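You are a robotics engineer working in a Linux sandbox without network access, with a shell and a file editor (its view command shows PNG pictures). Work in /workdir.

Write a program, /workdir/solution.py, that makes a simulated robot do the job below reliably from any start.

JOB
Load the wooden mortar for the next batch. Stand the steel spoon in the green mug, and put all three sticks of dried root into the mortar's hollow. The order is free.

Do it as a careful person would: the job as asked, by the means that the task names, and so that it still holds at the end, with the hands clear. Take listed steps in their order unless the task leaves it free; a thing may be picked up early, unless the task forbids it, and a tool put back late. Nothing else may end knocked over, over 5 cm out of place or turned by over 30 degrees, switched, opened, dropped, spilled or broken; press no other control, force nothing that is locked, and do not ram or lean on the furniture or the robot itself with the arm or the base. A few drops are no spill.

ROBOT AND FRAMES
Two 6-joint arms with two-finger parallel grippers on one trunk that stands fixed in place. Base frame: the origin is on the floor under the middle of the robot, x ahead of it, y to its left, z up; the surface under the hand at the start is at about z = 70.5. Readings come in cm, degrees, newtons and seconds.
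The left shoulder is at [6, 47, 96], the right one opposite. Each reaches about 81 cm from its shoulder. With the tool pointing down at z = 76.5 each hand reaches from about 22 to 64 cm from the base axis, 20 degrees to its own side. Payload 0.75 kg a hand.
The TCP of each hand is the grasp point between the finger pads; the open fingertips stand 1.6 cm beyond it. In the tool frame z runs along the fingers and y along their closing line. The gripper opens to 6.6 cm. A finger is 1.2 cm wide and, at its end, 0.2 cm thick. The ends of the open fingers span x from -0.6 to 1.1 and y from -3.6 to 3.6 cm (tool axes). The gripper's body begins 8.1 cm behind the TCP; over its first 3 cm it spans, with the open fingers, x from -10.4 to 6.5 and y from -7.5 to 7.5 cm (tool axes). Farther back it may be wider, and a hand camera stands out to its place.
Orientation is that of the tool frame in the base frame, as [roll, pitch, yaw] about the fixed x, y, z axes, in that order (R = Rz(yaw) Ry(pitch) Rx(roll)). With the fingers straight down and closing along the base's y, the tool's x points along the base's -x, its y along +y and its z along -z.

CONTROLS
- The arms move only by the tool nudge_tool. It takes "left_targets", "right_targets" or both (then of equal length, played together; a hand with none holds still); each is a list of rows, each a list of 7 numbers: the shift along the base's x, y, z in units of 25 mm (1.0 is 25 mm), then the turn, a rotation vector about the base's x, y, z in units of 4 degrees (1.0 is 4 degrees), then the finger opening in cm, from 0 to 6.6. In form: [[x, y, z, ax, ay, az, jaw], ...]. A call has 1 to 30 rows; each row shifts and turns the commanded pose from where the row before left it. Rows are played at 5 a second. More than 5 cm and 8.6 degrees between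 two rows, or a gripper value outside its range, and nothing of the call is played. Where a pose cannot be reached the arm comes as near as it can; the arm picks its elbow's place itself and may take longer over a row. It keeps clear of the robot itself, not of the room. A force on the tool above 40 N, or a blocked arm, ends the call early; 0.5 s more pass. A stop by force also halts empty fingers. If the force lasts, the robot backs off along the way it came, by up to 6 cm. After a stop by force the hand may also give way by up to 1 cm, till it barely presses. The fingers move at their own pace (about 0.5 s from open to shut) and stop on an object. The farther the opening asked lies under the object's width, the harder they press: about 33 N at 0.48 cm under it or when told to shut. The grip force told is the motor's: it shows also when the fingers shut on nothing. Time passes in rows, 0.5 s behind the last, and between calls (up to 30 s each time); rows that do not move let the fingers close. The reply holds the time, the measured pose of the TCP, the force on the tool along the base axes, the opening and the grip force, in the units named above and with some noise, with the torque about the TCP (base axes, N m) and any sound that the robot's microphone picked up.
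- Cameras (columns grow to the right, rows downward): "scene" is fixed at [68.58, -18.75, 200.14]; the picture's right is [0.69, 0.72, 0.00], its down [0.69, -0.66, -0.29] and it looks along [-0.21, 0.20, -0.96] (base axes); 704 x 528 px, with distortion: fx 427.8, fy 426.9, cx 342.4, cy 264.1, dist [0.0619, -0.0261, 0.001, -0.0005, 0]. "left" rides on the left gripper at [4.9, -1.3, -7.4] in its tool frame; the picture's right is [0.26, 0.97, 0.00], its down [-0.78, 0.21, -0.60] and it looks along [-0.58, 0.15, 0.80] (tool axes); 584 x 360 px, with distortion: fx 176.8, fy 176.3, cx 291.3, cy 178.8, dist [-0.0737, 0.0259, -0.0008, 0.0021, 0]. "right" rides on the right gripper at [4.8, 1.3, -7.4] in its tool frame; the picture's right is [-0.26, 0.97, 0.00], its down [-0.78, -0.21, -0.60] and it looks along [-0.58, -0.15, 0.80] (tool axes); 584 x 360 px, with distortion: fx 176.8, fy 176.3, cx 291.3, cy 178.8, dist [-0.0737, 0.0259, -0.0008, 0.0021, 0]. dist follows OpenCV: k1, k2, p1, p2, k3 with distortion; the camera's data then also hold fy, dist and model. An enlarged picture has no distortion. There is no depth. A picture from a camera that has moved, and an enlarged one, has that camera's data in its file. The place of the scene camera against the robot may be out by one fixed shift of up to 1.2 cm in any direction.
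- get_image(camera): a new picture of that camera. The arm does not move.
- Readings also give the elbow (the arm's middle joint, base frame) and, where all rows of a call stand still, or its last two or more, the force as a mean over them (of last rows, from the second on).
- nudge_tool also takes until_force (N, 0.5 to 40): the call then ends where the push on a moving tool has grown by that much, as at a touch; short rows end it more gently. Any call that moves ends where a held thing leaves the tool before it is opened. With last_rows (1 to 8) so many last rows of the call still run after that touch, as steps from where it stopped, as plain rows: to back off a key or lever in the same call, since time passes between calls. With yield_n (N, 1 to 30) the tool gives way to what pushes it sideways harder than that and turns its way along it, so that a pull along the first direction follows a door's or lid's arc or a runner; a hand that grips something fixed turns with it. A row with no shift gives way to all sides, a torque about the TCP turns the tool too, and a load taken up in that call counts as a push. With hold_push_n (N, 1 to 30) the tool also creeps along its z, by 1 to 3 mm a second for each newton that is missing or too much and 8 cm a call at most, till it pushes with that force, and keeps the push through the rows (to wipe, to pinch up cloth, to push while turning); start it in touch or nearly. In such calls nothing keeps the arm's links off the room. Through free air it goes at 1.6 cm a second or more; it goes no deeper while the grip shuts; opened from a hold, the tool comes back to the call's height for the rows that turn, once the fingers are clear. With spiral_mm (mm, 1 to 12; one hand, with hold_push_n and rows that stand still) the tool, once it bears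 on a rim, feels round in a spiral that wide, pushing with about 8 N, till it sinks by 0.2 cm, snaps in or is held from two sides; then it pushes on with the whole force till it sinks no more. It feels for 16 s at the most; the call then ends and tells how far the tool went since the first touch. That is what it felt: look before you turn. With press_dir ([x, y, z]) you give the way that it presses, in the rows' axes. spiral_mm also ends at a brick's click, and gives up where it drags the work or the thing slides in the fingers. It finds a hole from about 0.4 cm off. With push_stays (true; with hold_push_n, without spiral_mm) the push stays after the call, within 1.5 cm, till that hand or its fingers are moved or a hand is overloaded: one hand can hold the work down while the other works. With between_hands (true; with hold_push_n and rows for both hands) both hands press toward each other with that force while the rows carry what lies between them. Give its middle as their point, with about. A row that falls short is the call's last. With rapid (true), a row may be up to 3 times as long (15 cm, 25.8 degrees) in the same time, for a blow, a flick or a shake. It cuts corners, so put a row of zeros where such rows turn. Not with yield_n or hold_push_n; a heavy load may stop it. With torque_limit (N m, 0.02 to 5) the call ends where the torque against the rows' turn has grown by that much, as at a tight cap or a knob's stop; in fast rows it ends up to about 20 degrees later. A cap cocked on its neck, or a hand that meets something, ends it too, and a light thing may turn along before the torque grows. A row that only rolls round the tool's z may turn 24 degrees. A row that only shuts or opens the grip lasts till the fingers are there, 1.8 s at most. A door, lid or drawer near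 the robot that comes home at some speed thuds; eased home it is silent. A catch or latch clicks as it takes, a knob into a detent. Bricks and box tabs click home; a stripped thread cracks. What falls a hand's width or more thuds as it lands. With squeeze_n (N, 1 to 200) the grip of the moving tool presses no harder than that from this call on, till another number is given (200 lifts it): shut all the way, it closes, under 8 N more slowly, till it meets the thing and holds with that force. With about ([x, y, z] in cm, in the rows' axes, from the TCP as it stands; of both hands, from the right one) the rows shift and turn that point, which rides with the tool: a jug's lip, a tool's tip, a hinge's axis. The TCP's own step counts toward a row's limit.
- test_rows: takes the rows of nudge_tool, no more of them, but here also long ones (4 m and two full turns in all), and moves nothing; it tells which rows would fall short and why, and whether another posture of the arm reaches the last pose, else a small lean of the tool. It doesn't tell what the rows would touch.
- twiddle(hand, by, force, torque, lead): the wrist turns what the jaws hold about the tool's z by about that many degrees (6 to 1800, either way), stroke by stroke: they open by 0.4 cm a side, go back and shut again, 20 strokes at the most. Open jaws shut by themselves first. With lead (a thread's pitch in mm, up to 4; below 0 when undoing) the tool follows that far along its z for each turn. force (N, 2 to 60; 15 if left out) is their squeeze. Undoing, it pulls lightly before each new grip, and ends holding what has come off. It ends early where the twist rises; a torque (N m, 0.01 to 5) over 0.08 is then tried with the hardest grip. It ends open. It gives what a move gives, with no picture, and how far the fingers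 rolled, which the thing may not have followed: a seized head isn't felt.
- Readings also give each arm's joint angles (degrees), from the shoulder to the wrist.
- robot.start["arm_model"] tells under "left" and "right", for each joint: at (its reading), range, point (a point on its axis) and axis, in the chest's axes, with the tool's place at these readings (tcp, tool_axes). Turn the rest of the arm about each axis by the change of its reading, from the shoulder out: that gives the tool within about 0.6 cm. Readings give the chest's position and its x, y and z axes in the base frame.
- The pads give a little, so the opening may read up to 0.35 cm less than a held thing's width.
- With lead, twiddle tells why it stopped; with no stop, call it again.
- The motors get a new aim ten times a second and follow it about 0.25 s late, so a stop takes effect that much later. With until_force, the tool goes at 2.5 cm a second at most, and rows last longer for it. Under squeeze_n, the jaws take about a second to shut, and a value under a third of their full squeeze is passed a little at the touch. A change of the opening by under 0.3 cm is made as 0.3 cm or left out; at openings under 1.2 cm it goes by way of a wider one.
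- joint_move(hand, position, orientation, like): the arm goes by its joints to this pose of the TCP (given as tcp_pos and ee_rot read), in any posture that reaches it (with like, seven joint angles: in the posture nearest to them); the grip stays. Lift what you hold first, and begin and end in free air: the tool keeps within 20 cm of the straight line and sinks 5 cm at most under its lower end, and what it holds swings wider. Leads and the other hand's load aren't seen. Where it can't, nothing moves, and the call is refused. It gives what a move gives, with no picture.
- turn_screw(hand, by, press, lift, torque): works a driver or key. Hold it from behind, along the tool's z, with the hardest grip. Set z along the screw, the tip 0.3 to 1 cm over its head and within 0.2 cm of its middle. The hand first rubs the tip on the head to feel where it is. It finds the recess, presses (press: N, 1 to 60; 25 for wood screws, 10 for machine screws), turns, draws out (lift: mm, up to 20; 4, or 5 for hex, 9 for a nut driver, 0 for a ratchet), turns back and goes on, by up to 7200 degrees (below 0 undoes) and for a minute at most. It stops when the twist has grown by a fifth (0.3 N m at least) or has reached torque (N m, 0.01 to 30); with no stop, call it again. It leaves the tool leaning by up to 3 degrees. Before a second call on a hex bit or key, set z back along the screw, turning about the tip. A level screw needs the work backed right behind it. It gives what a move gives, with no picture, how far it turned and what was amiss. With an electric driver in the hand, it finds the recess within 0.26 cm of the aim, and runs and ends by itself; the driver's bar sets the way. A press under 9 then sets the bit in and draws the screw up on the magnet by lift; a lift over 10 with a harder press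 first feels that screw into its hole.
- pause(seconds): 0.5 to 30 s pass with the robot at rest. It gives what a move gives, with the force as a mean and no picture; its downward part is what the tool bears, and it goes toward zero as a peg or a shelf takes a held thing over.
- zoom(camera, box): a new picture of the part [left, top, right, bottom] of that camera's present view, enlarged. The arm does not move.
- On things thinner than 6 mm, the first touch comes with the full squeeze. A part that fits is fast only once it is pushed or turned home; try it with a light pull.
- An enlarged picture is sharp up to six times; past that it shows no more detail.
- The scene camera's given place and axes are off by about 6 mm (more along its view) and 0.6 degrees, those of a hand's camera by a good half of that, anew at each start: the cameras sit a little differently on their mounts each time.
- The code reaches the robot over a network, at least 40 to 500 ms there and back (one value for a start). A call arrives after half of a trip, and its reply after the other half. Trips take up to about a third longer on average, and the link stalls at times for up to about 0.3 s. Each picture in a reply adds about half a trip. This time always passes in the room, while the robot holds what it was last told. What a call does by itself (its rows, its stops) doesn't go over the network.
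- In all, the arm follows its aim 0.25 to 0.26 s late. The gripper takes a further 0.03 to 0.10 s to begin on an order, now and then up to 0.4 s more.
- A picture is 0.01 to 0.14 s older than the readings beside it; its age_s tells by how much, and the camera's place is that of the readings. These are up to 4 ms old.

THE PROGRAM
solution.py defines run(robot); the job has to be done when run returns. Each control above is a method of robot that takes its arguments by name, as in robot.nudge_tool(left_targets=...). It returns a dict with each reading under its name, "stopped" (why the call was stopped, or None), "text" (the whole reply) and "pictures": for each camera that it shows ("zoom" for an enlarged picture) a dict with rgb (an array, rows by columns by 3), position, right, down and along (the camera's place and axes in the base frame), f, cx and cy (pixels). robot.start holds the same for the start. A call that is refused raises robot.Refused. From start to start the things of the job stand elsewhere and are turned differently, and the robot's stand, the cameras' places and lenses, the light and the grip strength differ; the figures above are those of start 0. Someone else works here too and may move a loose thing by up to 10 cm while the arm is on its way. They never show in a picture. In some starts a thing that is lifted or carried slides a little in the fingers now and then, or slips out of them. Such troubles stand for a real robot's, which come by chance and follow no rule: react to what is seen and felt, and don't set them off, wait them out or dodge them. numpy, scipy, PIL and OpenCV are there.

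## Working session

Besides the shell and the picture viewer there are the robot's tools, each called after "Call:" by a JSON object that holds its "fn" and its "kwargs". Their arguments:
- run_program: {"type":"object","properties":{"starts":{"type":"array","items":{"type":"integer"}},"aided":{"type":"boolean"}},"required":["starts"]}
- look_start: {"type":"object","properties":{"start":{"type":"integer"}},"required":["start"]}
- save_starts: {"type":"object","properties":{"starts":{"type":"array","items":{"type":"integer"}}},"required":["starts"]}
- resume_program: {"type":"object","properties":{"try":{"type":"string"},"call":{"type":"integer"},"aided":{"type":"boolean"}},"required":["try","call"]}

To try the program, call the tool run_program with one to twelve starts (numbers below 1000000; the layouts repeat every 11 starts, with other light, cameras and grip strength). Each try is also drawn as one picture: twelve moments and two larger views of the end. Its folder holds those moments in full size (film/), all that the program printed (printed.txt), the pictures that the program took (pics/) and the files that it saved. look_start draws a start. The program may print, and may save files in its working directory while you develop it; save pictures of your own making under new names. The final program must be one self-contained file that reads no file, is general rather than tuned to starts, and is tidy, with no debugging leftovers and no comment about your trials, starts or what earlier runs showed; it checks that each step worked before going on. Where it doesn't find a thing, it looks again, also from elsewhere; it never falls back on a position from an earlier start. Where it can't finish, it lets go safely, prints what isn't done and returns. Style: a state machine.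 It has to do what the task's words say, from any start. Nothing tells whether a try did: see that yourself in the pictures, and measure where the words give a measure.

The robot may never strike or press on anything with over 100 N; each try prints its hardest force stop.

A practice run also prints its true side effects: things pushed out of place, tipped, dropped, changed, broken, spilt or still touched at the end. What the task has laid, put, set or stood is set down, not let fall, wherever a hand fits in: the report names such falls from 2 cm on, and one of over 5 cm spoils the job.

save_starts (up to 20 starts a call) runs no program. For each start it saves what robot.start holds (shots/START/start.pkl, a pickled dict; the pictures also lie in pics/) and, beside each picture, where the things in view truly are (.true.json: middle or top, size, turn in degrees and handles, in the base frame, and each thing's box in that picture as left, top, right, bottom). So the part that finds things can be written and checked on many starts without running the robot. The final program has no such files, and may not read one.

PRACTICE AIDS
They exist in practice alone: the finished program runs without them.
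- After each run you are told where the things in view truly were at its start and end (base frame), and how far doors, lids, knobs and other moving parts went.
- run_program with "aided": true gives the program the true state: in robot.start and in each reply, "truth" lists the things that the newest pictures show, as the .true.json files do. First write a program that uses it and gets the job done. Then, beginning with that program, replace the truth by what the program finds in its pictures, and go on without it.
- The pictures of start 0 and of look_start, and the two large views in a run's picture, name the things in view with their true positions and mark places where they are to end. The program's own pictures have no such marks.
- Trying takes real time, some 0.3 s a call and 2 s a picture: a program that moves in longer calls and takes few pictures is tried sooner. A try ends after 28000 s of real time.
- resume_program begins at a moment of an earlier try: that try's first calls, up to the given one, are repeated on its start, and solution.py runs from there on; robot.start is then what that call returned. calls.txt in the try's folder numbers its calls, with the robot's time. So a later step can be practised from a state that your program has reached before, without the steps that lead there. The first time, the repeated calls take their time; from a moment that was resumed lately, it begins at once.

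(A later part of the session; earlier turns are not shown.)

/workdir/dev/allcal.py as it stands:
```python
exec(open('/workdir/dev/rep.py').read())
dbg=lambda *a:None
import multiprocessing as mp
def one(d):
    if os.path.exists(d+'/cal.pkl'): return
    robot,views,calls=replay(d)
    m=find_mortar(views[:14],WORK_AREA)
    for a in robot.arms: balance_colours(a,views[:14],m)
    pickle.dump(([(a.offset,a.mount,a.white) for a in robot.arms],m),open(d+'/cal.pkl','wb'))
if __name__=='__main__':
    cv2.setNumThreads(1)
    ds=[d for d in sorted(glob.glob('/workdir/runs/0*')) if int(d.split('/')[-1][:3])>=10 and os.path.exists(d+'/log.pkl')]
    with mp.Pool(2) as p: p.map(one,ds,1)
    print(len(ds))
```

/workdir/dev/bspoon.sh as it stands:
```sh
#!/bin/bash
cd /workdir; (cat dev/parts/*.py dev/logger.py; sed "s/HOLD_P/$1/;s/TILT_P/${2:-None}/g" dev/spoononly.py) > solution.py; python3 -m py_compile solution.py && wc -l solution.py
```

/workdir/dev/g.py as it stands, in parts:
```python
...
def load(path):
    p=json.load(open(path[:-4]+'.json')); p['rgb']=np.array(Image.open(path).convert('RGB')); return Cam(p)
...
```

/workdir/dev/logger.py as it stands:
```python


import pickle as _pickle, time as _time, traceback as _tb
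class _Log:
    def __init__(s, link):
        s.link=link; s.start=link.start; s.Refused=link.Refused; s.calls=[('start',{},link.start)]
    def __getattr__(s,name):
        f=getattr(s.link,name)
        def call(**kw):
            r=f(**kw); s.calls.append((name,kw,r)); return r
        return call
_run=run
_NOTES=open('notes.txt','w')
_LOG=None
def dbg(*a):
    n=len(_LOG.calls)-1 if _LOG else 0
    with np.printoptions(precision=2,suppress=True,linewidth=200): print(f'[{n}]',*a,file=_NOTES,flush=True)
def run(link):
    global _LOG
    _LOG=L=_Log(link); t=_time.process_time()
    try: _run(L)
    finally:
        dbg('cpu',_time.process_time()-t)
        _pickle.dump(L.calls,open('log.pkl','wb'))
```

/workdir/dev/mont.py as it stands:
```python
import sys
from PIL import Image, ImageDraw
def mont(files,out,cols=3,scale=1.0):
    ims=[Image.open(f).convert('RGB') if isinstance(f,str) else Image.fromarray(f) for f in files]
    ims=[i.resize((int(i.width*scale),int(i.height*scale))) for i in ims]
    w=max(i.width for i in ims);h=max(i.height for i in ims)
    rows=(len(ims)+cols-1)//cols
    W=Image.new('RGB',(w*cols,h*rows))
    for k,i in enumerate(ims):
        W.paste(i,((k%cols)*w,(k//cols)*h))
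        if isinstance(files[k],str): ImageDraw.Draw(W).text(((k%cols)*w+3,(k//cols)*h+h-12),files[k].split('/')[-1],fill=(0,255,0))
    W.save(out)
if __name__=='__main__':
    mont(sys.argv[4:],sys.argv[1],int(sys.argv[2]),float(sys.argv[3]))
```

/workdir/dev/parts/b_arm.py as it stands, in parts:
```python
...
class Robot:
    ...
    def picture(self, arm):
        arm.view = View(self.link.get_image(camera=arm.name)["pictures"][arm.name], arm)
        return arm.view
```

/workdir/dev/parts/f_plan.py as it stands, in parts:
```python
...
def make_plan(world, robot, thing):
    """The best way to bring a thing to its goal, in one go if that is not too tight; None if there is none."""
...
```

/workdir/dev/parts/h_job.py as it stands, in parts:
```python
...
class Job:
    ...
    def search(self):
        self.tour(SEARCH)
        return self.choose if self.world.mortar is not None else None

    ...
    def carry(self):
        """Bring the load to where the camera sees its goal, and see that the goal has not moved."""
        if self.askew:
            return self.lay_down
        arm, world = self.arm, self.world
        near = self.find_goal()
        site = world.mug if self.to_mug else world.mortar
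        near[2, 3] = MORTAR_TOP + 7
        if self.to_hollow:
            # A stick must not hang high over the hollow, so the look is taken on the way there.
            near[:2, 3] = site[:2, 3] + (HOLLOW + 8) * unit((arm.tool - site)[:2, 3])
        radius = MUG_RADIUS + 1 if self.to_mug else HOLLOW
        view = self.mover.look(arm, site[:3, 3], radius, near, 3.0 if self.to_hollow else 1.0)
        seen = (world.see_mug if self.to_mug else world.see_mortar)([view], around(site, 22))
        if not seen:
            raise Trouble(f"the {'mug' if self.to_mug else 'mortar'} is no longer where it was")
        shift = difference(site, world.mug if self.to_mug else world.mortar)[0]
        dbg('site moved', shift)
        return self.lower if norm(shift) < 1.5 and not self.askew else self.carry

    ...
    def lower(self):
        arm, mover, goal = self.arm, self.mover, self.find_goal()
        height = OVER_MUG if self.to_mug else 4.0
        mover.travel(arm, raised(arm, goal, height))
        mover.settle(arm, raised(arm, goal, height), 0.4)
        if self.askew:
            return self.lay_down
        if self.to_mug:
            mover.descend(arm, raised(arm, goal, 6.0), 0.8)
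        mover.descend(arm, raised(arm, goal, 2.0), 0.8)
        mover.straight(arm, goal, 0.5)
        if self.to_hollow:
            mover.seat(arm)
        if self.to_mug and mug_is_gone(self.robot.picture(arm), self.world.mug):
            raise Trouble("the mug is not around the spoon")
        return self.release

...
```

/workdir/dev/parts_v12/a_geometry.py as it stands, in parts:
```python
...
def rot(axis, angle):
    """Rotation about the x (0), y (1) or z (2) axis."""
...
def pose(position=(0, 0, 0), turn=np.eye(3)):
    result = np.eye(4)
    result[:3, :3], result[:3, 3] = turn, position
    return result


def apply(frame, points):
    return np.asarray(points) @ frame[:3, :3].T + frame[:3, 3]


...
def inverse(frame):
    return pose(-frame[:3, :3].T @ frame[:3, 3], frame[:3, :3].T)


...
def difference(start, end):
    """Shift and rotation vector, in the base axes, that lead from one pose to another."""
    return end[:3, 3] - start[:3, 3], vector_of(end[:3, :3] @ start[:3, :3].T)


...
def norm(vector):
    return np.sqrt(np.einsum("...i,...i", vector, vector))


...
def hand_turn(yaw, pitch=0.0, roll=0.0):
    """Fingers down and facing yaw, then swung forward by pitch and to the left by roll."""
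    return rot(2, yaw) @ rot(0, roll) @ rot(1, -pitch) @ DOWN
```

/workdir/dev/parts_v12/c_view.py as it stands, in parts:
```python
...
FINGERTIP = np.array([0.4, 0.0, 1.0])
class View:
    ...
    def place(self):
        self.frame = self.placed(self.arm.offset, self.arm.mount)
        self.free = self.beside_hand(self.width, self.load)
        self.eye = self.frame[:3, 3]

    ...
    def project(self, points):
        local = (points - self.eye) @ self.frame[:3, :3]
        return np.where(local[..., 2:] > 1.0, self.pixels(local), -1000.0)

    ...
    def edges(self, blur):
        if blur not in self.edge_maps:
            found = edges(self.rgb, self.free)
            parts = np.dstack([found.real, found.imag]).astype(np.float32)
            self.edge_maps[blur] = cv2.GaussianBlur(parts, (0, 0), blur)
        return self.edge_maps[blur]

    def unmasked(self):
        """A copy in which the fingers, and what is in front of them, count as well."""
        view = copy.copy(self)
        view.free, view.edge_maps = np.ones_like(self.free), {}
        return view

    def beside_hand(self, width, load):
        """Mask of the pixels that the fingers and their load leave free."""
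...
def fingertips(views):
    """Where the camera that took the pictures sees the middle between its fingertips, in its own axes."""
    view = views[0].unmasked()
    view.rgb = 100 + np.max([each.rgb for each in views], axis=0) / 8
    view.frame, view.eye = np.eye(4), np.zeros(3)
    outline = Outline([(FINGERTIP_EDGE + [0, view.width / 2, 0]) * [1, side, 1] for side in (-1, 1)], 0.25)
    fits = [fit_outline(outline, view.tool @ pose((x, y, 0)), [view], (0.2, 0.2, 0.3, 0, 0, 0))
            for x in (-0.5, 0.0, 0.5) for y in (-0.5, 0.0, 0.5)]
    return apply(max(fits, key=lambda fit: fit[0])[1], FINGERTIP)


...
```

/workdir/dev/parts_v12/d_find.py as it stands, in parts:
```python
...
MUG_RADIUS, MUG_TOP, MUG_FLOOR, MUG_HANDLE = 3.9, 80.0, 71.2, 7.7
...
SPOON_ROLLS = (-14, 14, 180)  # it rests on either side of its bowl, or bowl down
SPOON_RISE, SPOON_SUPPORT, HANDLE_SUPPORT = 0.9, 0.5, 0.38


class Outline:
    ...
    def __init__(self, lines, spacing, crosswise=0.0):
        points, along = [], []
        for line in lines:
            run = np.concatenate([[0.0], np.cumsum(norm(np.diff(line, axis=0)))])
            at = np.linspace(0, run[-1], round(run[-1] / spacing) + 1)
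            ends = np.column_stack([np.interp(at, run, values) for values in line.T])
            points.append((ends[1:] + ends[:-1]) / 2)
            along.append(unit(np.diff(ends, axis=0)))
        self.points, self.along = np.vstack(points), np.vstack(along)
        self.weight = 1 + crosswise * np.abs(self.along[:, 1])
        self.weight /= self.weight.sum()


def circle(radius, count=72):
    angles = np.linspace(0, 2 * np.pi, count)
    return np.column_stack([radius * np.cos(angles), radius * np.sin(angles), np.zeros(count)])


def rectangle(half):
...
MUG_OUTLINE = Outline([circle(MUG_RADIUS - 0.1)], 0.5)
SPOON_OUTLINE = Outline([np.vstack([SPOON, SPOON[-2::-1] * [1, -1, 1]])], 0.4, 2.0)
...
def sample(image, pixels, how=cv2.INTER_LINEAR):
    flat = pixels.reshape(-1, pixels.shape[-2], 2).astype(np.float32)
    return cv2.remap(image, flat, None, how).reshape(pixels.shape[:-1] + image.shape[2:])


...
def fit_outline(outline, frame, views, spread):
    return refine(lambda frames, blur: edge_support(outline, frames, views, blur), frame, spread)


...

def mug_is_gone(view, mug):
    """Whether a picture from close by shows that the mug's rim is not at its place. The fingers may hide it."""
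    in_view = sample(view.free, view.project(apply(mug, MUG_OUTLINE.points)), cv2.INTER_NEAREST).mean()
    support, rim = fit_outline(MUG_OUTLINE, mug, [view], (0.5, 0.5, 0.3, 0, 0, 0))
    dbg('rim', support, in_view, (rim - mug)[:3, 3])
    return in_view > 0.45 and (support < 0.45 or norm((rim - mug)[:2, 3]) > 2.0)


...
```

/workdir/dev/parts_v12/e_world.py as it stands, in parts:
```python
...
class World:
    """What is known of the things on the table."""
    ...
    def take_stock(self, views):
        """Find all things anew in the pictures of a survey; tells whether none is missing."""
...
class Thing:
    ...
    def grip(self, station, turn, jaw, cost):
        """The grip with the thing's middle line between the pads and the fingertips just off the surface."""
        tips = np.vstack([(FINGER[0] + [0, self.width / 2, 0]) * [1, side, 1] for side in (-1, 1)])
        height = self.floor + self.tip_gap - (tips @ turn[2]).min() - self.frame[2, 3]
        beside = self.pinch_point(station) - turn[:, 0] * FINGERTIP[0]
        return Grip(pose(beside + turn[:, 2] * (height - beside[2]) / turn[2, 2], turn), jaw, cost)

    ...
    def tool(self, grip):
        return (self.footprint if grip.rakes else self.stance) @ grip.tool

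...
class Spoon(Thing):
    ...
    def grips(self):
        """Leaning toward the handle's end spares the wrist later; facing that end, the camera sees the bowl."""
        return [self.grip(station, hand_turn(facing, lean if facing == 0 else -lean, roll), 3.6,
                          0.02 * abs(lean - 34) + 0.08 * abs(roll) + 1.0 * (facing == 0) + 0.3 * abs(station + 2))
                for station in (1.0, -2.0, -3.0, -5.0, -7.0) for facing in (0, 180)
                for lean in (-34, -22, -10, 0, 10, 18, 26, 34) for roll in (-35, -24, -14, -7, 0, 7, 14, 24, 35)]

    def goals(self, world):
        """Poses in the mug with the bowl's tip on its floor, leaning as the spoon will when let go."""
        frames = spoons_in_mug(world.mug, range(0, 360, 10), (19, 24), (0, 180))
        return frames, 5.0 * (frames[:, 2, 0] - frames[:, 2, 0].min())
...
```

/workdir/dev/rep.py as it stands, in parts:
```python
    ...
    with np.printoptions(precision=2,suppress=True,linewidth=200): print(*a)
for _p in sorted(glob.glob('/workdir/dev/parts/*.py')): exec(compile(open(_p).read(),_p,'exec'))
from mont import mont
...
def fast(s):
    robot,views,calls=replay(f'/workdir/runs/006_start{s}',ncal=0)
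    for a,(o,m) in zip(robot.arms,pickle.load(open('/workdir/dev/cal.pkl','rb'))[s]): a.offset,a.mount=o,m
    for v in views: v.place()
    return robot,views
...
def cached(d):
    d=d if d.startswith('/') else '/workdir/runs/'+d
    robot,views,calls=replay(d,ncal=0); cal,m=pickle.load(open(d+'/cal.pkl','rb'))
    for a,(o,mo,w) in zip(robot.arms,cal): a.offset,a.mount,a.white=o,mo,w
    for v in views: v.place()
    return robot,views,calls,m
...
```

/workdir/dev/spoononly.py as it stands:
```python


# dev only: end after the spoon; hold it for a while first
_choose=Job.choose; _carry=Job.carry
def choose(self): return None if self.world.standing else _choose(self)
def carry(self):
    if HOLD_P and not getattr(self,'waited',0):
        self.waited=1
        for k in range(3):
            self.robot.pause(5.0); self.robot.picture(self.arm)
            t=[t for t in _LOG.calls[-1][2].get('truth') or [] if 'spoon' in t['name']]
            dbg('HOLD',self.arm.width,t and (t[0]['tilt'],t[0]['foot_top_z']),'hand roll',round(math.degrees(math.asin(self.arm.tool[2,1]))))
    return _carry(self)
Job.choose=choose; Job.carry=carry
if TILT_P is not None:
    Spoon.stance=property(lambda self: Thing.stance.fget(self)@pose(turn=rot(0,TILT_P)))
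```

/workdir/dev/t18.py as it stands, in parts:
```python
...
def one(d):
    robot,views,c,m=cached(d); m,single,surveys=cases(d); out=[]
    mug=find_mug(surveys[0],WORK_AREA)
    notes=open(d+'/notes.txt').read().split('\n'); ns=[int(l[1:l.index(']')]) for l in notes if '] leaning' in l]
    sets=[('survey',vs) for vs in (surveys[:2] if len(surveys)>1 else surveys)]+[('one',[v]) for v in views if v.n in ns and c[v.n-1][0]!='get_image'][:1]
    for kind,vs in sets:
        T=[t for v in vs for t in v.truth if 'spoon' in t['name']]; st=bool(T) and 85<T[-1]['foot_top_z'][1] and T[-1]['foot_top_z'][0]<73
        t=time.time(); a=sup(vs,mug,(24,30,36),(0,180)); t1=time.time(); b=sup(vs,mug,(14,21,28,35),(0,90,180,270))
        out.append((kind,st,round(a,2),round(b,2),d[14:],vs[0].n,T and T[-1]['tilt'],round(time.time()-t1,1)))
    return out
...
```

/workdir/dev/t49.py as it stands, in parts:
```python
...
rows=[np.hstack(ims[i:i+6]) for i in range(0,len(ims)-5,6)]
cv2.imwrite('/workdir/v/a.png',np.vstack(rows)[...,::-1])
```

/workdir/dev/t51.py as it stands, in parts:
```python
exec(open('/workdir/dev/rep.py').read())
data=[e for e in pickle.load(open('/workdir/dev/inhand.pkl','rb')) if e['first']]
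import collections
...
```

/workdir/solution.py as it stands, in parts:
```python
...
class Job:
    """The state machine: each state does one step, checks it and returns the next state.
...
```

```bash
cd /workdir; cat > dev/t52.py <<'E'
exec(open('/workdir/dev/rep.py').read())
dbg=lambda *a:None
import re
data=[e for e in pickle.load(open('/workdir/dev/inhand.pkl','rb')) if not e['first'] and e['view'].width>0.45]
res=[];ims=[]
for e in data:
    notes=open('/workdir/runs/'+e['run']+'/notes.txt').read()
    if not re.search(r'\[%d\] (rim|== release)'%e['n'],notes): continue
    ms=[m for m in re.finditer(r'\[(\d+)\] mug \S+ \[([^\]]*)\]',notes) if int(m[1])<e['n']]
    c=np.array(list(map(float,ms[-1][2].split()))); mug=pose((c[0],c[1],MUG_TOP))
    v=copy.copy(e['view']); v.free=v.beside_hand(v.width,None); v.edge_maps={}
    sup,rim=fit_outline(MUG_OUTLINE,mug,[v],(0.5,0.5,0.3,0,0,0))
    inside=np.zeros_like(v.free); cv2.fillConvexPoly(inside,cv2.convexHull(v.project(apply(rim,circle(MUG_RADIUS-0.6))).astype(np.int32)),1)
    v.edges(2.0); v.edges(0.7)
    v.free=v.free*inside
    F=e['tool']@inverse(e['hold'])
    vis=(sample(v.free,v.project(apply(F,SPOON_OUTLINE.points)),cv2.INTER_NEAREST)*SPOON_OUTLINE.weight).sum()
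    pts=v.project(apply(F,SPOON_OUTLINE.points)); ok=sample(v.free,pts,cv2.INTER_NEAREST)>0
    if ok.sum()<4: res.append((0,vis,e['run'],e['n'],sup)); continue
    o=copy.copy(SPOON_OUTLINE); o.points,o.along=o.points[ok],o.along[ok]; o.weight=np.ones(ok.sum())/ok.sum()
    s,fr=fit_outline(o,F,[v],(0.2,0.15,0.1,5,1,2))
    res.append((s,vis,e['run'],e['n'],sup))
    im=v.rgb.copy()
    for p in v.project(apply(fr,o.points)): cv2.circle(im,tuple(map(int,np.round(p))),1,(255,0,0),-1)
    im=im[:200,150:426].copy(); cv2.putText(im,'%s:%d %.2f'%(e['run'][1:3]+e['run'][9:],e['n'],s),(2,192),0,0.45,(255,255,0),1); ims.append((s,im))
res.sort(); print(len(res))
for r in res[:14]: print(r)
print(np.percentile([r[0] for r in res],[5,20,50,90]))
ims=[i[1] for i in sorted(ims,key=lambda i:i[0])[:15]]
cv2.imwrite('/workdir/v/a.png',np.vstack([np.hstack(ims[i:i+5]) for i in range(0,15,5)])[...,::-1])
E
OMP_NUM_THREADS=1 python3 dev/t52.py
```

```text
99
(0, np.float64(0.014358713884717406), '019_start44', 72, 0.7462597092604067)
(0.04842034243535063, np.float64(0.09510364568428004), '022_start77', 76, 0.3669697062424286)
(0.07931152825762121, np.float64(0.29799340653215844), '029_start69', 40, 0.9581701035575824)
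(0.21693352211474662, np.float64(0.11066444625799934), '017_start65', 45, 0.7698776079353616)
(0.28045968694686824, np.float64(0.07048519296510666), '026_start95', 38, 0.6040832079240889)
(0.29442259019260814, np.float64(0.09863641773082987), '026_start96', 39, 0.8684499000076334)
(0.3206396436877515, np.float64(0.37507896079192726), '022_start85', 126, 0.7274193754107992)
(0.3243988006419861, np.float64(0.08427770384611247), '021_start77', 38, 0.6833397382087035)
(0.3497564270931745, np.float64(0.11784380320035805), '024_start76', 86, 0.7930141023636739)
(0.3592925925881871, np.float64(0.09863641773082987), '029_start103', 40, 0.7674219448888283)
(0.3674205499099174, np.float64(0.08427770384611247), '020_start81', 39, 0.6762892084570863)
(0.3751809491144103, np.float64(0.08484390684982407), '028_start103', 38, 0.7883187938947883)
(0.38933034380795295, np.float64(0.08606042353399278), '020_start77', 38, 0.7720707640989802)
(0.39111310955827433, np.float64(0.08606042353399278), '025_start66', 38, 0.7696901459181079)
[0.29 0.43 0.59 0.82]
```

View /workdir/v/a.png

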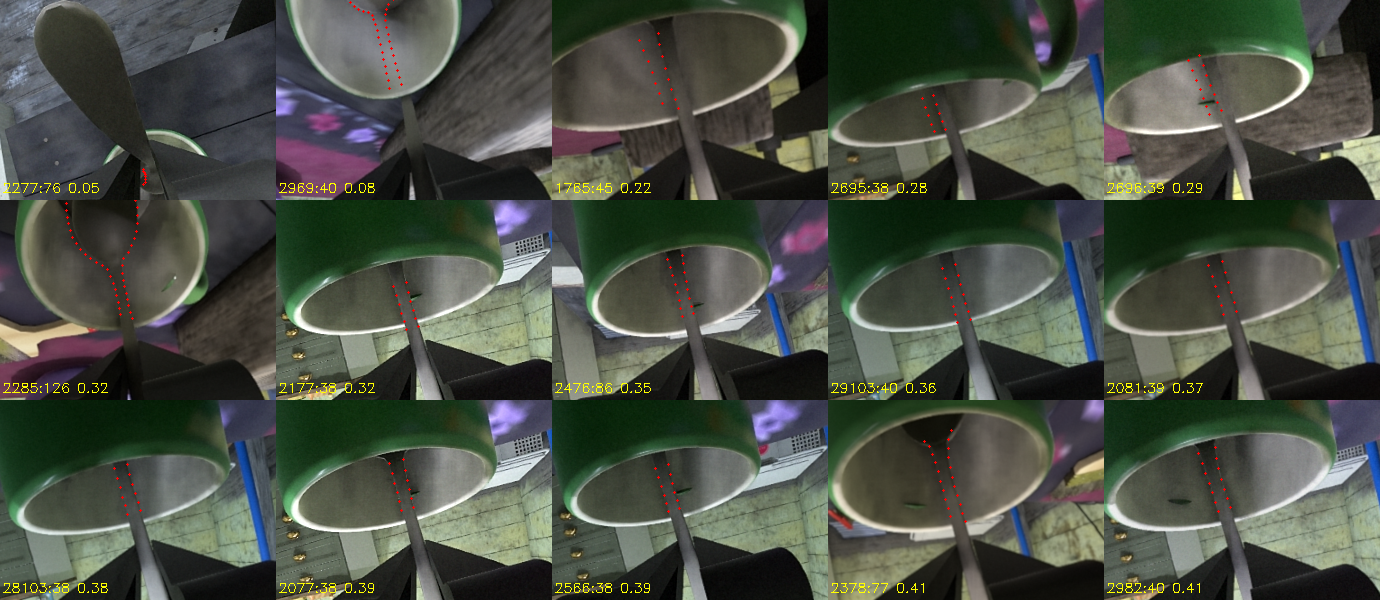

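```bash
cd /workdir; python3 - <<'E'
def sub(f,a,b):
    p='dev/parts/'+f; s=open(p).read(); assert s.count(a)==1,(f,a,s.count(a)); open(p,'w').write(s.replace(a,b))
sub('c_view.py','''    def unmasked(self):
        """A copy in which the fingers, and what is in front of them, count as well."""
        view = copy.copy(self)
        view.free, view.edge_maps = np.ones_like(self.free), {}
        return view
''','''    def masked(self, free):
        """A copy in which other pixels count."""
        view = copy.copy(self)
        view.free, view.edge_maps = free, {}
        return view

    def with_load(self):
        return self.masked(self.beside_hand(self.width, None))
''')
sub('c_view.py','view = views[0].unmasked()','view = views[0].masked(np.ones_like(views[0].free))')
sub('d_find.py','''        self.weight /= self.weight.sum()
''','''        self.weight /= self.weight.sum()

    def part(self, chosen):
        part = copy.copy(self)
        part.points, part.along = self.points[chosen], self.along[chosen]
        part.weight = np.full(chosen.sum(), 1 / chosen.sum())
        return part
''')
sub('d_find.py','''def mug_is_gone(view, mug):
    """Whether a picture from close by shows that the mug's rim is not at its place. The fingers may hide it."""
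''','''def spoon_misses(view, mug, spoon):
    """Whether a picture from close by shows that the mug has gone, or that the held spoon is not in its opening.

    The fingers may hide either; then nothing is shown.
    """
''')
sub('d_find.py','''    return in_view > 0.45 and (support < 0.45 or norm((rim - mug)[:2, 3]) > 2.0)
''','''    if support < 0.45 or norm((rim - mug)[:2, 3]) > 2.0:
        return in_view > 0.45
    view, opening = view.with_load(), np.zeros_like(view.free)
    cv2.fillConvexPoly(opening, cv2.convexHull(view.project(apply(rim, circle(MUG_RADIUS - 0.6))).astype(np.int32)), 1)
    inside = sample(opening * view.free, view.project(apply(spoon, SPOON_OUTLINE.points)), cv2.INTER_NEAREST) > 0
    dbg('inside', inside.sum(), inside.any() and fit_outline(SPOON_OUTLINE.part(inside), spoon, [view], HELD_SPREAD)[0])
    return inside.sum() > 7 and fit_outline(SPOON_OUTLINE.part(inside), spoon, [view], HELD_SPREAD)[0] < 0.15


def hold_as_seen(view, tool, hold):
    """The tool's pose against the held spoon, whose bowl may have swung down between the fingers."""
    view = view.with_load()
    swings = (tool @ pose(FINGERTIP, rot(1, -angle)) @ pose(-FINGERTIP) @ inverse(hold) for angle in range(0, 49, 6))
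    fits = [fit_outline(SPOON_OUTLINE, frame, [view], HELD_SPREAD) for frame in swings]
    support, frame = max(fits, key=lambda fit: fit[0])
    dbg('swings', np.array([fit[0] for fit in fits]))
    return inverse(frame) @ tool if support > max(0.6, fits[0][0] + 0.25) else hold
''')
sub('d_find.py','''SPOON_RISE, SPOON_SUPPORT, HANDLE_SUPPORT = 0.9, 0.5, 0.38
''','''SPOON_RISE, SPOON_SUPPORT, HANDLE_SUPPORT = 0.9, 0.5, 0.38
HELD_SPREAD = (0.25, 0.15, 0.1, 5, 1, 2)  # how far the spoon may lie from its pose between the fingers
''')
sub('h_job.py','''        if self.to_mug and mug_is_gone(self.robot.picture(arm), self.world.mug):
''','''        if self.to_mug and spoon_misses(self.robot.picture(arm), self.world.mug, arm.tool @ inverse(arm.load[1])):
''')
sub('h_job.py','''        seen = (world.see_mug if''','''        if isinstance(self.thing, Spoon):
            arm.load = self.thing, hold_as_seen(view, arm.tool, arm.load[1])
        seen = (world.see_mug if''')
sub('e_world.py','''        """Leaning toward the handle's end spares the wrist later; facing that end, the camera sees the bowl."""
        return [self.grip(station, hand_turn(facing, lean if facing == 0 else -lean, roll), 3.6,
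                          0.02 * abs(lean - 34) + 0.08 * abs(roll) + 1.0 * (facing == 0) + 0.3 * abs(station + 2))
                for station in (1.0, -2.0, -3.0, -5.0, -7.0) for facing in (0, 180)
''','''        """Leaning toward the handle's end spares the wrist later; facing that end, the camera sees the bowl.

        Held far from its bowl, the spoon tends to swing down.
        """
        stations = (1.0, 0.9), (-2.0, 0.0), (-3.0, 0.3), (-5.0, 2.0), (-7.0, 2.6)
        return [self.grip(station, hand_turn(facing, lean if facing == 0 else -lean, roll), 3.6,
                          cost + 0.02 * abs(lean - 34) + 0.08 * abs(roll) + 1.0 * (facing == 0))
                for station, cost in stations for facing in (0, 180)
''')
E
./build.sh; cat > dev/t53.py <<'E'
exec(open('/workdir/dev/rep.py').read())
dbg=lambda *a:None
import re
data=[e for e in pickle.load(open('/workdir/dev/inhand.pkl','rb')) if e['view'].width>0.45]
k=0
for e in data:
    v=e['view']; sp=Spoon(np.eye(4),83); v.load=(sp,e['hold']); v.free=v.beside_hand(v.width,v.load); v.edge_maps={}
    notes=open('/workdir/runs/'+e['run']+'/notes.txt').read()
    if re.search(r'\[%d\] (rim|== release)'%e['n'],notes):
        ms=[m for m in re.finditer(r'\[(\d+)\] mug \S+ \[([^\]]*)\]',notes) if int(m[1])<e['n']]
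        c=np.array(list(map(float,ms[-1][2].split()))); mug=pose((c[0],c[1],MUG_TOP)); k+=1
        if spoon_misses(v,mug,e['tool']@inverse(e['hold'])): print('miss',e['run'],e['n'])
    else:
        h=hold_as_seen(v,e['tool'],e['hold'])
        if h is not e['hold']: print('swung',e['run'],e['n'],e['piv'],difference(inverse(e['hold']),inverse(h)))
print(k,len(data))
# plans for layout 3
for d in ('029_start69','029_start80','025_start69'):
    robot,views,calls,m=cached(d); w=World(); w.take_stock(views[:14]); p=make_plan(w,robot,w.spoon)
    print(d,p.arm.name,p.relay,p.cost,apply(inverse(w.spoon.frame)@w.spoon.tool(p.grip),FINGERTIP),w.spoon.tool(p.grip)[:3,2])
E
OMP_NUM_THREADS=1 python3 dev/t53.py
```

```text
1784 solution.py
swung 029_start69 34 24.91438696933858 (array([-1.27,  0.25,  1.78]), array([  1.71, -22.73,   0.55]))
miss 029_start69 40
99 232
029_start69 right False 1.6249772313166138 [-3.06 -0.   -0.  ] [ 0.41  0.31 -0.86]
029_start80 right False 1.421966652932836 [-2.01 -0.    0.04] [ 0.53  0.32 -0.79]
025_start69 right False 1.6096447630239745 [-3.06 -0.   -0.  ] [ 0.41  0.31 -0.86]
```

```bash
cd /workdir; dev/bspoon.sh 0; cat >> solution.py <<'E'

_grips=Spoon.grips
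def grips(self):
    g=_grips(self)
    if getattr(Spoon,'done',0): return g
    for x in g:
        s=apply(x.tool,FINGERTIP)[0]
        x.cost+= -2.0 if s<-4.2 else 3.0
    return g
Spoon.grips=grips
_c2=Job.carry
def carry(self):
    Spoon.done=1
    return _c2(self)
Job.carry=carry
E
```

```text
1800 solution.py
```

Call:
{"fn": "run_program", "kwargs": {"starts": [69,80,58,47,77,78,81,83], "aided": true}}

```text
start 69: the program ran to its end; ended at 572 s after 257 calls; force stops 0; side effects: none; picture: runs/030_start69/film.png
truly, at the start (base frame, cm): steel spoon middle [51.1, 5.6, 83.8], turned 16.0 degrees; mug middle [41.3, -31.9, 75.2], turned -87.0 degrees; phone stand middle [94.8, 66.8, 89.5], turned 39.0 degrees; stick of dried root middle [44.1, 26.3, 71.6], turned -70.0 degrees; wooden mortar middle [44.4, -6.0, 76.7], turned 16.0 degrees; stick of dried root middle [50.8, 19.5, 71.7], turned 85.0 degrees; stick of dried root middle [44.7, 40.5, 71.6], turned -96.0 degrees
truly, at the end (base frame, cm): steel spoon middle [42.4, -27.7, 78.7], turned -116.0 degrees; mug middle [41.3, -31.9, 75.2], turned -86.0 degrees; phone stand middle [94.8, 66.8, 89.5], turned 39.0 degrees; stick of dried root middle [44.9, -4.1, 78.0], turned -79.0 degrees; wooden mortar middle [44.4, -6.0, 76.7], turned 16.0 degrees; stick of dried root middle [41.6, -5.2, 77.8], turned 99.0 degrees; stick of dried root middle [44.4, -6.0, 75.8], turned 62.0 degrees; flat brush middle [68.5, -47.5, 71.3], turned -62.0 degrees
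truly, parts that move: right leg of the small tripod turns from 0 (shut) to 40 (open) degrees: -0 at the start, -0 to -0 on the way, -0 at the end; bristles of the flat brush turns from -45 (shut) to 45 (open) degrees: 1.3 at the start, 1.3 to 1.3 on the way, 1.3 at the end
grasp: the fingers have missed the spoon
grasp: stopped in row 5 (right hand): the held thing left the tool; the commanded pose is now the measured one
carry: stopped in row 6 (left hand): the held thing left the tool; the commanded pose is now the measured one
Done.

start 80: the program ran to its end; ended at 84 s after 45 calls; force stops 0; side effects: none; picture: runs/030_start80/film.png
truly, at the start (base frame, cm): steel spoon middle [51.1, 5.6, 83.8], turned 16.0 degrees; mug middle [41.3, -31.9, 75.2], turned -87.0 degrees; phone stand middle [94.8, 66.8, 89.5], turned 39.0 degrees; stick of dried root middle [44.1, 26.3, 71.6], turned -70.0 degrees; wooden mortar middle [44.4, -6.0, 76.7], turned 16.0 degrees; stick of dried root middle [50.8, 19.5, 71.7], turned 85.0 degrees; stick of dried root middle [44.7, 40.5, 71.6], turned -96.0 degrees
truly, at the end (base frame, cm): steel spoon middle [42.4, -27.7, 78.7], turned -118.0 degrees; mug middle [41.3, -31.9, 75.2], turned -86.0 degrees; phone stand middle [94.8, 66.8, 89.5], turned 39.0 degrees; stick of dried root middle [44.1, 26.3, 71.6], turned -70.0 degrees; wooden mortar middle [44.4, -6.0, 76.7], turned 16.0 degrees; stick of dried root middle [50.8, 19.5, 71.7], turned 85.0 degrees; stick of dried root middle [44.7, 40.5, 71.6], turned -96.0 degrees
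truly, parts that move: bristles of the flat brush turns from -45 (shut) to 45 (open) degrees: 1.3 at the start, 1.3 to 1.3 on the way, 1.3 at the end
Not done: only 0 of the sticks are in the hollow

start 58: the program ran to its end; ended at 81 s after 45 calls; force stops 0; side effects: none; picture: runs/030_start58/film.png
truly, at the start (base frame, cm): steel spoon middle [51.1, 5.6, 83.8], turned 16.0 degrees; mug middle [41.3, -31.9, 75.2], turned -87.0 degrees; phone stand middle [94.8, 66.8, 89.5], turned 39.0 degrees; stick of dried root middle [44.1, 26.3, 71.6], turned -70.0 degrees; wooden mortar middle [44.4, -6.0, 76.7], turned 16.0 degrees; stick of dried root middle [50.8, 19.5, 71.7], turned 85.0 degrees; stick of dried root middle [44.7, 40.5, 71.6], turned -96.0 degrees
truly, at the end (base frame, cm): steel spoon middle [42.3, -27.7, 78.7], turned -119.0 degrees; mug middle [41.3, -31.9, 75.2], turned -86.0 degrees; phone stand middle [94.8, 66.8, 89.5], turned 39.0 degrees; stick of dried root middle [44.1, 26.3, 71.6], turned -70.0 degrees; wooden mortar middle [44.4, -6.0, 76.7], turned 16.0 degrees; stick of dried root middle [44.7, 40.5, 71.6], turned -96.0 degrees
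Not done: only 0 of the sticks are in the hollow

start 47: the program ran to its end; ended at 77 s after 46 calls; force stops 0; side effects: none; picture: runs/030_start47/film.png
truly, at the start (base frame, cm): steel spoon middle [51.1, 5.6, 83.8], turned 16.0 degrees; mug middle [41.3, -31.9, 75.2], turned -87.0 degrees; phone stand middle [94.8, 66.8, 89.5], turned 39.0 degrees; stick of dried root middle [44.1, 26.3, 71.6], turned -70.0 degrees; wooden mortar middle [44.4, -6.0, 76.7], turned 16.0 degrees; stick of dried root middle [50.8, 19.5, 71.7], turned 85.0 degrees; stick of dried root middle [44.7, 40.5, 71.6], turned -96.0 degrees
truly, at the end (base frame, cm): steel spoon middle [43.8, -30.6, 78.8], turned 172.0 degrees; mug middle [41.3, -31.9, 75.2], turned -87.0 degrees; phone stand middle [94.8, 66.8, 89.5], turned 39.0 degrees; stick of dried root middle [44.1, 26.3, 71.6], turned -70.0 degrees; wooden mortar middle [44.4, -6.0, 76.7], turned 16.0 degrees; stick of dried root middle [50.8, 19.5, 71.7], turned 85.0 degrees; stick of dried root middle [44.7, 40.5, 71.6], turned -96.0 degrees
truly, parts that move: bristles of the flat brush turns from -45 (shut) to 45 (open) degrees: 1.3 at the start, 1.3 to 1.3 on the way, 1.3 at the end
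Not done: only 0 of the sticks are in the hollow

start 77: the program ran to its end; ended at 67 s after 43 calls; force stops 0; side effects: none; picture: runs/030_start77/film.png
truly, at the start (base frame, cm): steel spoon middle [42.7, -24.2, 83.8], turned -102.0 degrees; mug middle [40.3, -49.7, 75.2], turned -86.0 degrees; phone stand middle [77.0, 61.4, 89.5], turned 22.0 degrees; stick of dried root middle [28.7, 18.5, 71.6], turned -77.0 degrees; wooden mortar middle [35.5, -13.0, 76.7], turned -102.0 degrees; stick of dried root middle [42.0, 19.0, 71.7], turned -90.0 degrees; stick of dried root middle [38.3, 44.4, 71.6], turned -150.0 degrees
truly, at the end (base frame, cm): steel spoon middle [42.5, -49.3, 78.7], turned 147.0 degrees; mug middle [40.3, -49.7, 75.2], turned -86.0 degrees; phone stand middle [77.0, 61.4, 89.5], turned 22.0 degrees; stick of dried root middle [28.7, 18.5, 71.6], turned -77.0 degrees; wooden mortar middle [35.5, -13.0, 76.7], turned -102.0 degrees; stick of dried root middle [42.0, 19.0, 71.7], turned -90.0 degrees; stick of dried root middle [38.3, 44.4, 71.6], turned -150.0 degrees; flat brush middle [58.5, -47.5, 71.3], turned -62.0 degrees; blue pail middle [63.3, 40.3, 80.4], turned -90.0 degrees; bristles of the flat brush middle [64.0, -58.0, 71.3], turned to 1.3 degrees (shut -45.0, open 45.0)
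truly, parts that move: bristles of the flat brush turns from -45 (shut) to 45 (open) degrees: 1.3 at the start, 1.3 to 1.3 on the way, 1.3 at the end
Not done: only 0 of the sticks are in the hollow

start 78: the program ran to its end; ended at 142 s after 87 calls; force stops 0; side effects: none; picture: runs/030_start78/film.png
truly, at the start (base frame, cm): steel spoon middle [43.3, -22.1, 83.8], turned -133.0 degrees; mug middle [38.7, -42.8, 75.2], turned -103.0 degrees; phone stand middle [83.9, 78.5, 89.5], turned -5.0 degrees; stick of dried root middle [37.6, 25.9, 71.6], turned 129.0 degrees; wooden mortar middle [42.9, -8.7, 76.7], turned -133.0 degrees; stick of dried root middle [47.3, 28.2, 71.7], turned 61.0 degrees; stick of dried root middle [39.3, 36.9, 71.6], turned -179.0 degrees
truly, at the end (base frame, cm): steel spoon middle [37.9, -38.6, 78.8], turned -66.0 degrees; mug middle [38.7, -42.8, 75.2], turned -103.0 degrees; phone stand middle [83.9, 78.5, 89.5], turned -5.0 degrees; stick of dried root middle [37.6, 25.9, 71.6], turned 129.0 degrees; wooden mortar middle [42.9, -8.7, 76.7], turned -133.0 degrees; stick of dried root middle [47.3, 28.2, 71.7], turned 61.0 degrees; stick of dried root middle [39.3, 36.9, 71.6], turned -179.0 degrees; flat brush middle [63.5, -42.5, 71.3], turned -62.0 degrees; blue pail middle [68.3, 45.3, 80.4], turned -90.0 degrees
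truly, parts that move: bristles of the flat brush turns from -45 (shut) to 45 (open) degrees: 1.3 at the start, 1.3 to 1.3 on the way, 1.3 at the end
carry: stopped in row 6 (right hand): the held thing left the tool; the commanded pose is now the measured one
Not done: only 0 of the sticks are in the hollow

start 81: the program ran to its end; ended at 71 s after 43 calls; force stops 0; side effects: none; picture: runs/030_start81/film.png
truly, at the start (base frame, cm): steel spoon middle [51.3, -16.4, 83.8], turned -80.0 degrees; mug middle [46.6, -43.5, 75.2], turned 62.0 degrees; phone stand middle [81.0, 73.0, 89.5], turned -10.0 degrees; stick of dried root middle [38.8, 26.5, 71.6], turned 29.0 degrees; wooden mortar middle [40.4, -8.6, 76.7], turned -80.0 degrees; stick of dried root middle [47.0, 24.0, 71.7], turned -90.0 degrees; stick of dried root middle [43.3, 42.1, 71.6], turned 104.0 degrees
truly, at the end (base frame, cm): steel spoon middle [46.5, -47.7, 78.8], turned 105.0 degrees; mug middle [46.6, -43.5, 75.2], turned 62.0 degrees; phone stand middle [81.0, 73.0, 89.5], turned -10.0 degrees; stick of dried root middle [38.8, 26.5, 71.6], turned 29.0 degrees; wooden mortar middle [40.4, -8.6, 76.7], turned -80.0 degrees; stick of dried root middle [47.0, 24.0, 71.7], turned -90.0 degrees; stick of dried root middle [43.3, 42.1, 71.6], turned 104.0 degrees; flat brush middle [63.5, -42.5, 71.3], turned -62.0 degrees; bristles of the flat brush middle [69.0, -53.0, 71.3], turned to 1.3 degrees (shut -45.0, open 45.0); blue pail middle [68.3, 45.3, 80.4], turned -90.0 degrees; lilac basin middle [85.5, -33.5, 75.6], turned -90.0 degrees
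truly, parts that move: bristles of the flat brush turns from -45 (shut) to 45 (open) degrees: 1.3 at the start, 1.3 to 1.3 on the way, 1.3 at the end
Not done: only 0 of the sticks are in the hollow

start 83: the program ran to its end; ended at 75 s after 44 calls; force stops 0; side effects: none; picture: runs/030_start83/film.png
truly, at the start (base frame, cm): steel spoon middle [53.7, -18.8, 83.8], turned -85.0 degrees; mug middle [45.0, -37.6, 75.2], turned 7.0 degrees; phone stand middle [95.2, 63.9, 89.5], turned 139.0 degrees; stick of dried root middle [36.6, 14.0, 71.6], turned -10.0 degrees; wooden mortar middle [43.6, -10.1, 76.7], turned -85.0 degrees; stick of dried root middle [47.0, 14.0, 71.7], turned -90.0 degrees; stick of dried root middle [35.7, 33.7, 71.6], turned 78.0 degrees
truly, at the end (base frame, cm): steel spoon middle [42.5, -35.2, 78.8], turned -73.0 degrees; mug middle [45.0, -37.6, 75.2], turned 7.0 degrees; phone stand middle [95.2, 63.9, 89.5], turned 139.0 degrees; stick of dried root middle [36.6, 14.0, 71.6], turned -10.0 degrees; wooden mortar middle [43.6, -10.1, 76.7], turned -85.0 degrees; stick of dried root middle [47.0, 14.0, 71.7], turned -90.0 degrees; stick of dried root middle [35.7, 33.7, 71.6], turned 78.0 degrees; flat brush middle [63.5, -52.5, 71.3], turned -62.0 degrees; blue pail middle [68.3, 35.3, 80.4], turned -90.0 degrees
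truly, parts that move: bristles of the flat brush turns from -45 (shut) to 45 (open) degrees: 1.3 at the start, 1.3 to 1.3 on the way, 1.3 at the end
Not done: only 0 of the sticks are in the hollow
```

```bash
cd /workdir; for d in runs/030_*; do echo $d; grep -E "plan spoon|swings|inside|TROUBLE|lay_down|put_back|rake" $d/notes.txt | cut -c1-150; done; OMP_NUM_THREADS=1 timeout 400 python3 dev/allcal.py | tail -1; OMP_NUM_THREADS=1 python3 dev/t47.py | grep 030_; dev/bspoon.sh 0 0
```

```text
runs/030_start47
[21] plan spoon [51.74  5.51 83.94] right False 0.46230460652860195 [ 0.53  0.32 -0.79] None
[35] swings [0.73 0.81 0.56 0.42 0.24 0.23 0.14 0.13 0.14]
[41] inside 26 0.6031100388733608
runs/030_start58
[21] plan spoon [51.7   5.48 83.96] right False 0.5196043635977258 [ 0.52  0.34 -0.78] None
[34] swings [0.52 0.6  0.57 0.39 0.18 0.21 0.16 0.11 0.06]
[40] inside 21 0.5443608510219599
runs/030_start69
[21] plan spoon [51.72  5.51 83.83] right False 0.5171522860181247 [ 0.53  0.33 -0.79] None
[31] TROUBLE the fingers have missed the spoon
[58] plan spoon [51.76  5.95 83.85] right False 1.0272456283378109 [ 0.5   0.36 -0.78] None
[70] TROUBLE stopped in row 5 (right hand): the held thing left the tool; the commanded pose is now the measured one
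[107] TROUBLE stopped in row 6 (left hand): the held thing left the tool; the commanded pose is now the measured one
[218] plan spoon [50.75 13.33 71.44] left True 3.545267371821451 [ 0.1  -0.37 -0.92] None
[229] swings [0.57 0.47 0.38 0.31 0.33 0.33 0.32 0.26 0.26]
[235] plan spoon [30.9  -8.53 84.04] right False 0.37926051216639756 [-0.15  0.54 -0.83] None
[246] swings [0.87 0.86 0.6  0.48 0.25 0.23 0.31 0.12 0.06]
[252] inside 35 0.414448037978758
runs/030_start77
[21] plan spoon [ 42.83 -24.23  83.9 ] right False 0.24431517124683916 [ 0.09 -0.61 -0.79] None
[33] swings [0.69 0.68 0.6  0.41 0.3  0.21 0.16 0.21 0.21]
[38] inside 24 0.5444951870530517
runs/030_start78
[21] plan spoon [ 42.54 -22.59  83.98] right False 0.6052583766520493 [-0.07 -0.4  -0.91] None
[32] TROUBLE stopped in row 6 (right hand): the held thing left the tool; the commanded pose is now the measured one
[55] plan spoon [ 52.77 -19.28  71.54] right False -2.8320840789780153 [-0.32  0.38 -0.87] (array([ 4.37, -5.12,  0.  ]), array([-10.89,  -9.3 ,   0. 
[60] == rake
[64] plan spoon [ 56.77 -24.52  71.47] right False 2.8609086331526132 [ 0.07  0.18 -0.98] None
[66] plan spoon [ 57.   -23.77  71.29] right False 3.8279967603785545 [ 0.15  0.12 -0.98] None
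[76] swings [0.   0.   0.   0.29 0.34 0.34 0.32 0.21 0.24]
[82] inside 0 False
runs/030_start80
[21] plan spoon [51.74  5.47 83.89] right False 0.5118141204919038 [ 0.54  0.3  -0.79] None
[34] swings [0.68 0.6  0.57 0.45 0.24 0.21 0.16 0.12 0.07]
[40] inside 28 0.560031044971294
runs/030_start81
[21] plan spoon [ 51.17 -16.21  84.1 ] right False 0.85658187027787 [ 0.25 -0.16 -0.95] None
[33] swings [0.41 0.41 0.41 0.41 0.42 0.35 0.33 0.29 0.16]
runs/030_start83
[21] plan spoon [ 53.7  -19.51  84.12] right False 0.8589810966010288 [ 0.24 -0.18 -0.95] None
[33] swings [0.43 0.45 0.47 0.52 0.55 0.5  0.31 0.29 0.19]
[39] inside 12 0.45277004128267717
148
1800 solution.pysolution.py:1799: SyntaxWarning: "is not" with 'int' literal. Did you mean "!="?
  if 0 is not None:
```

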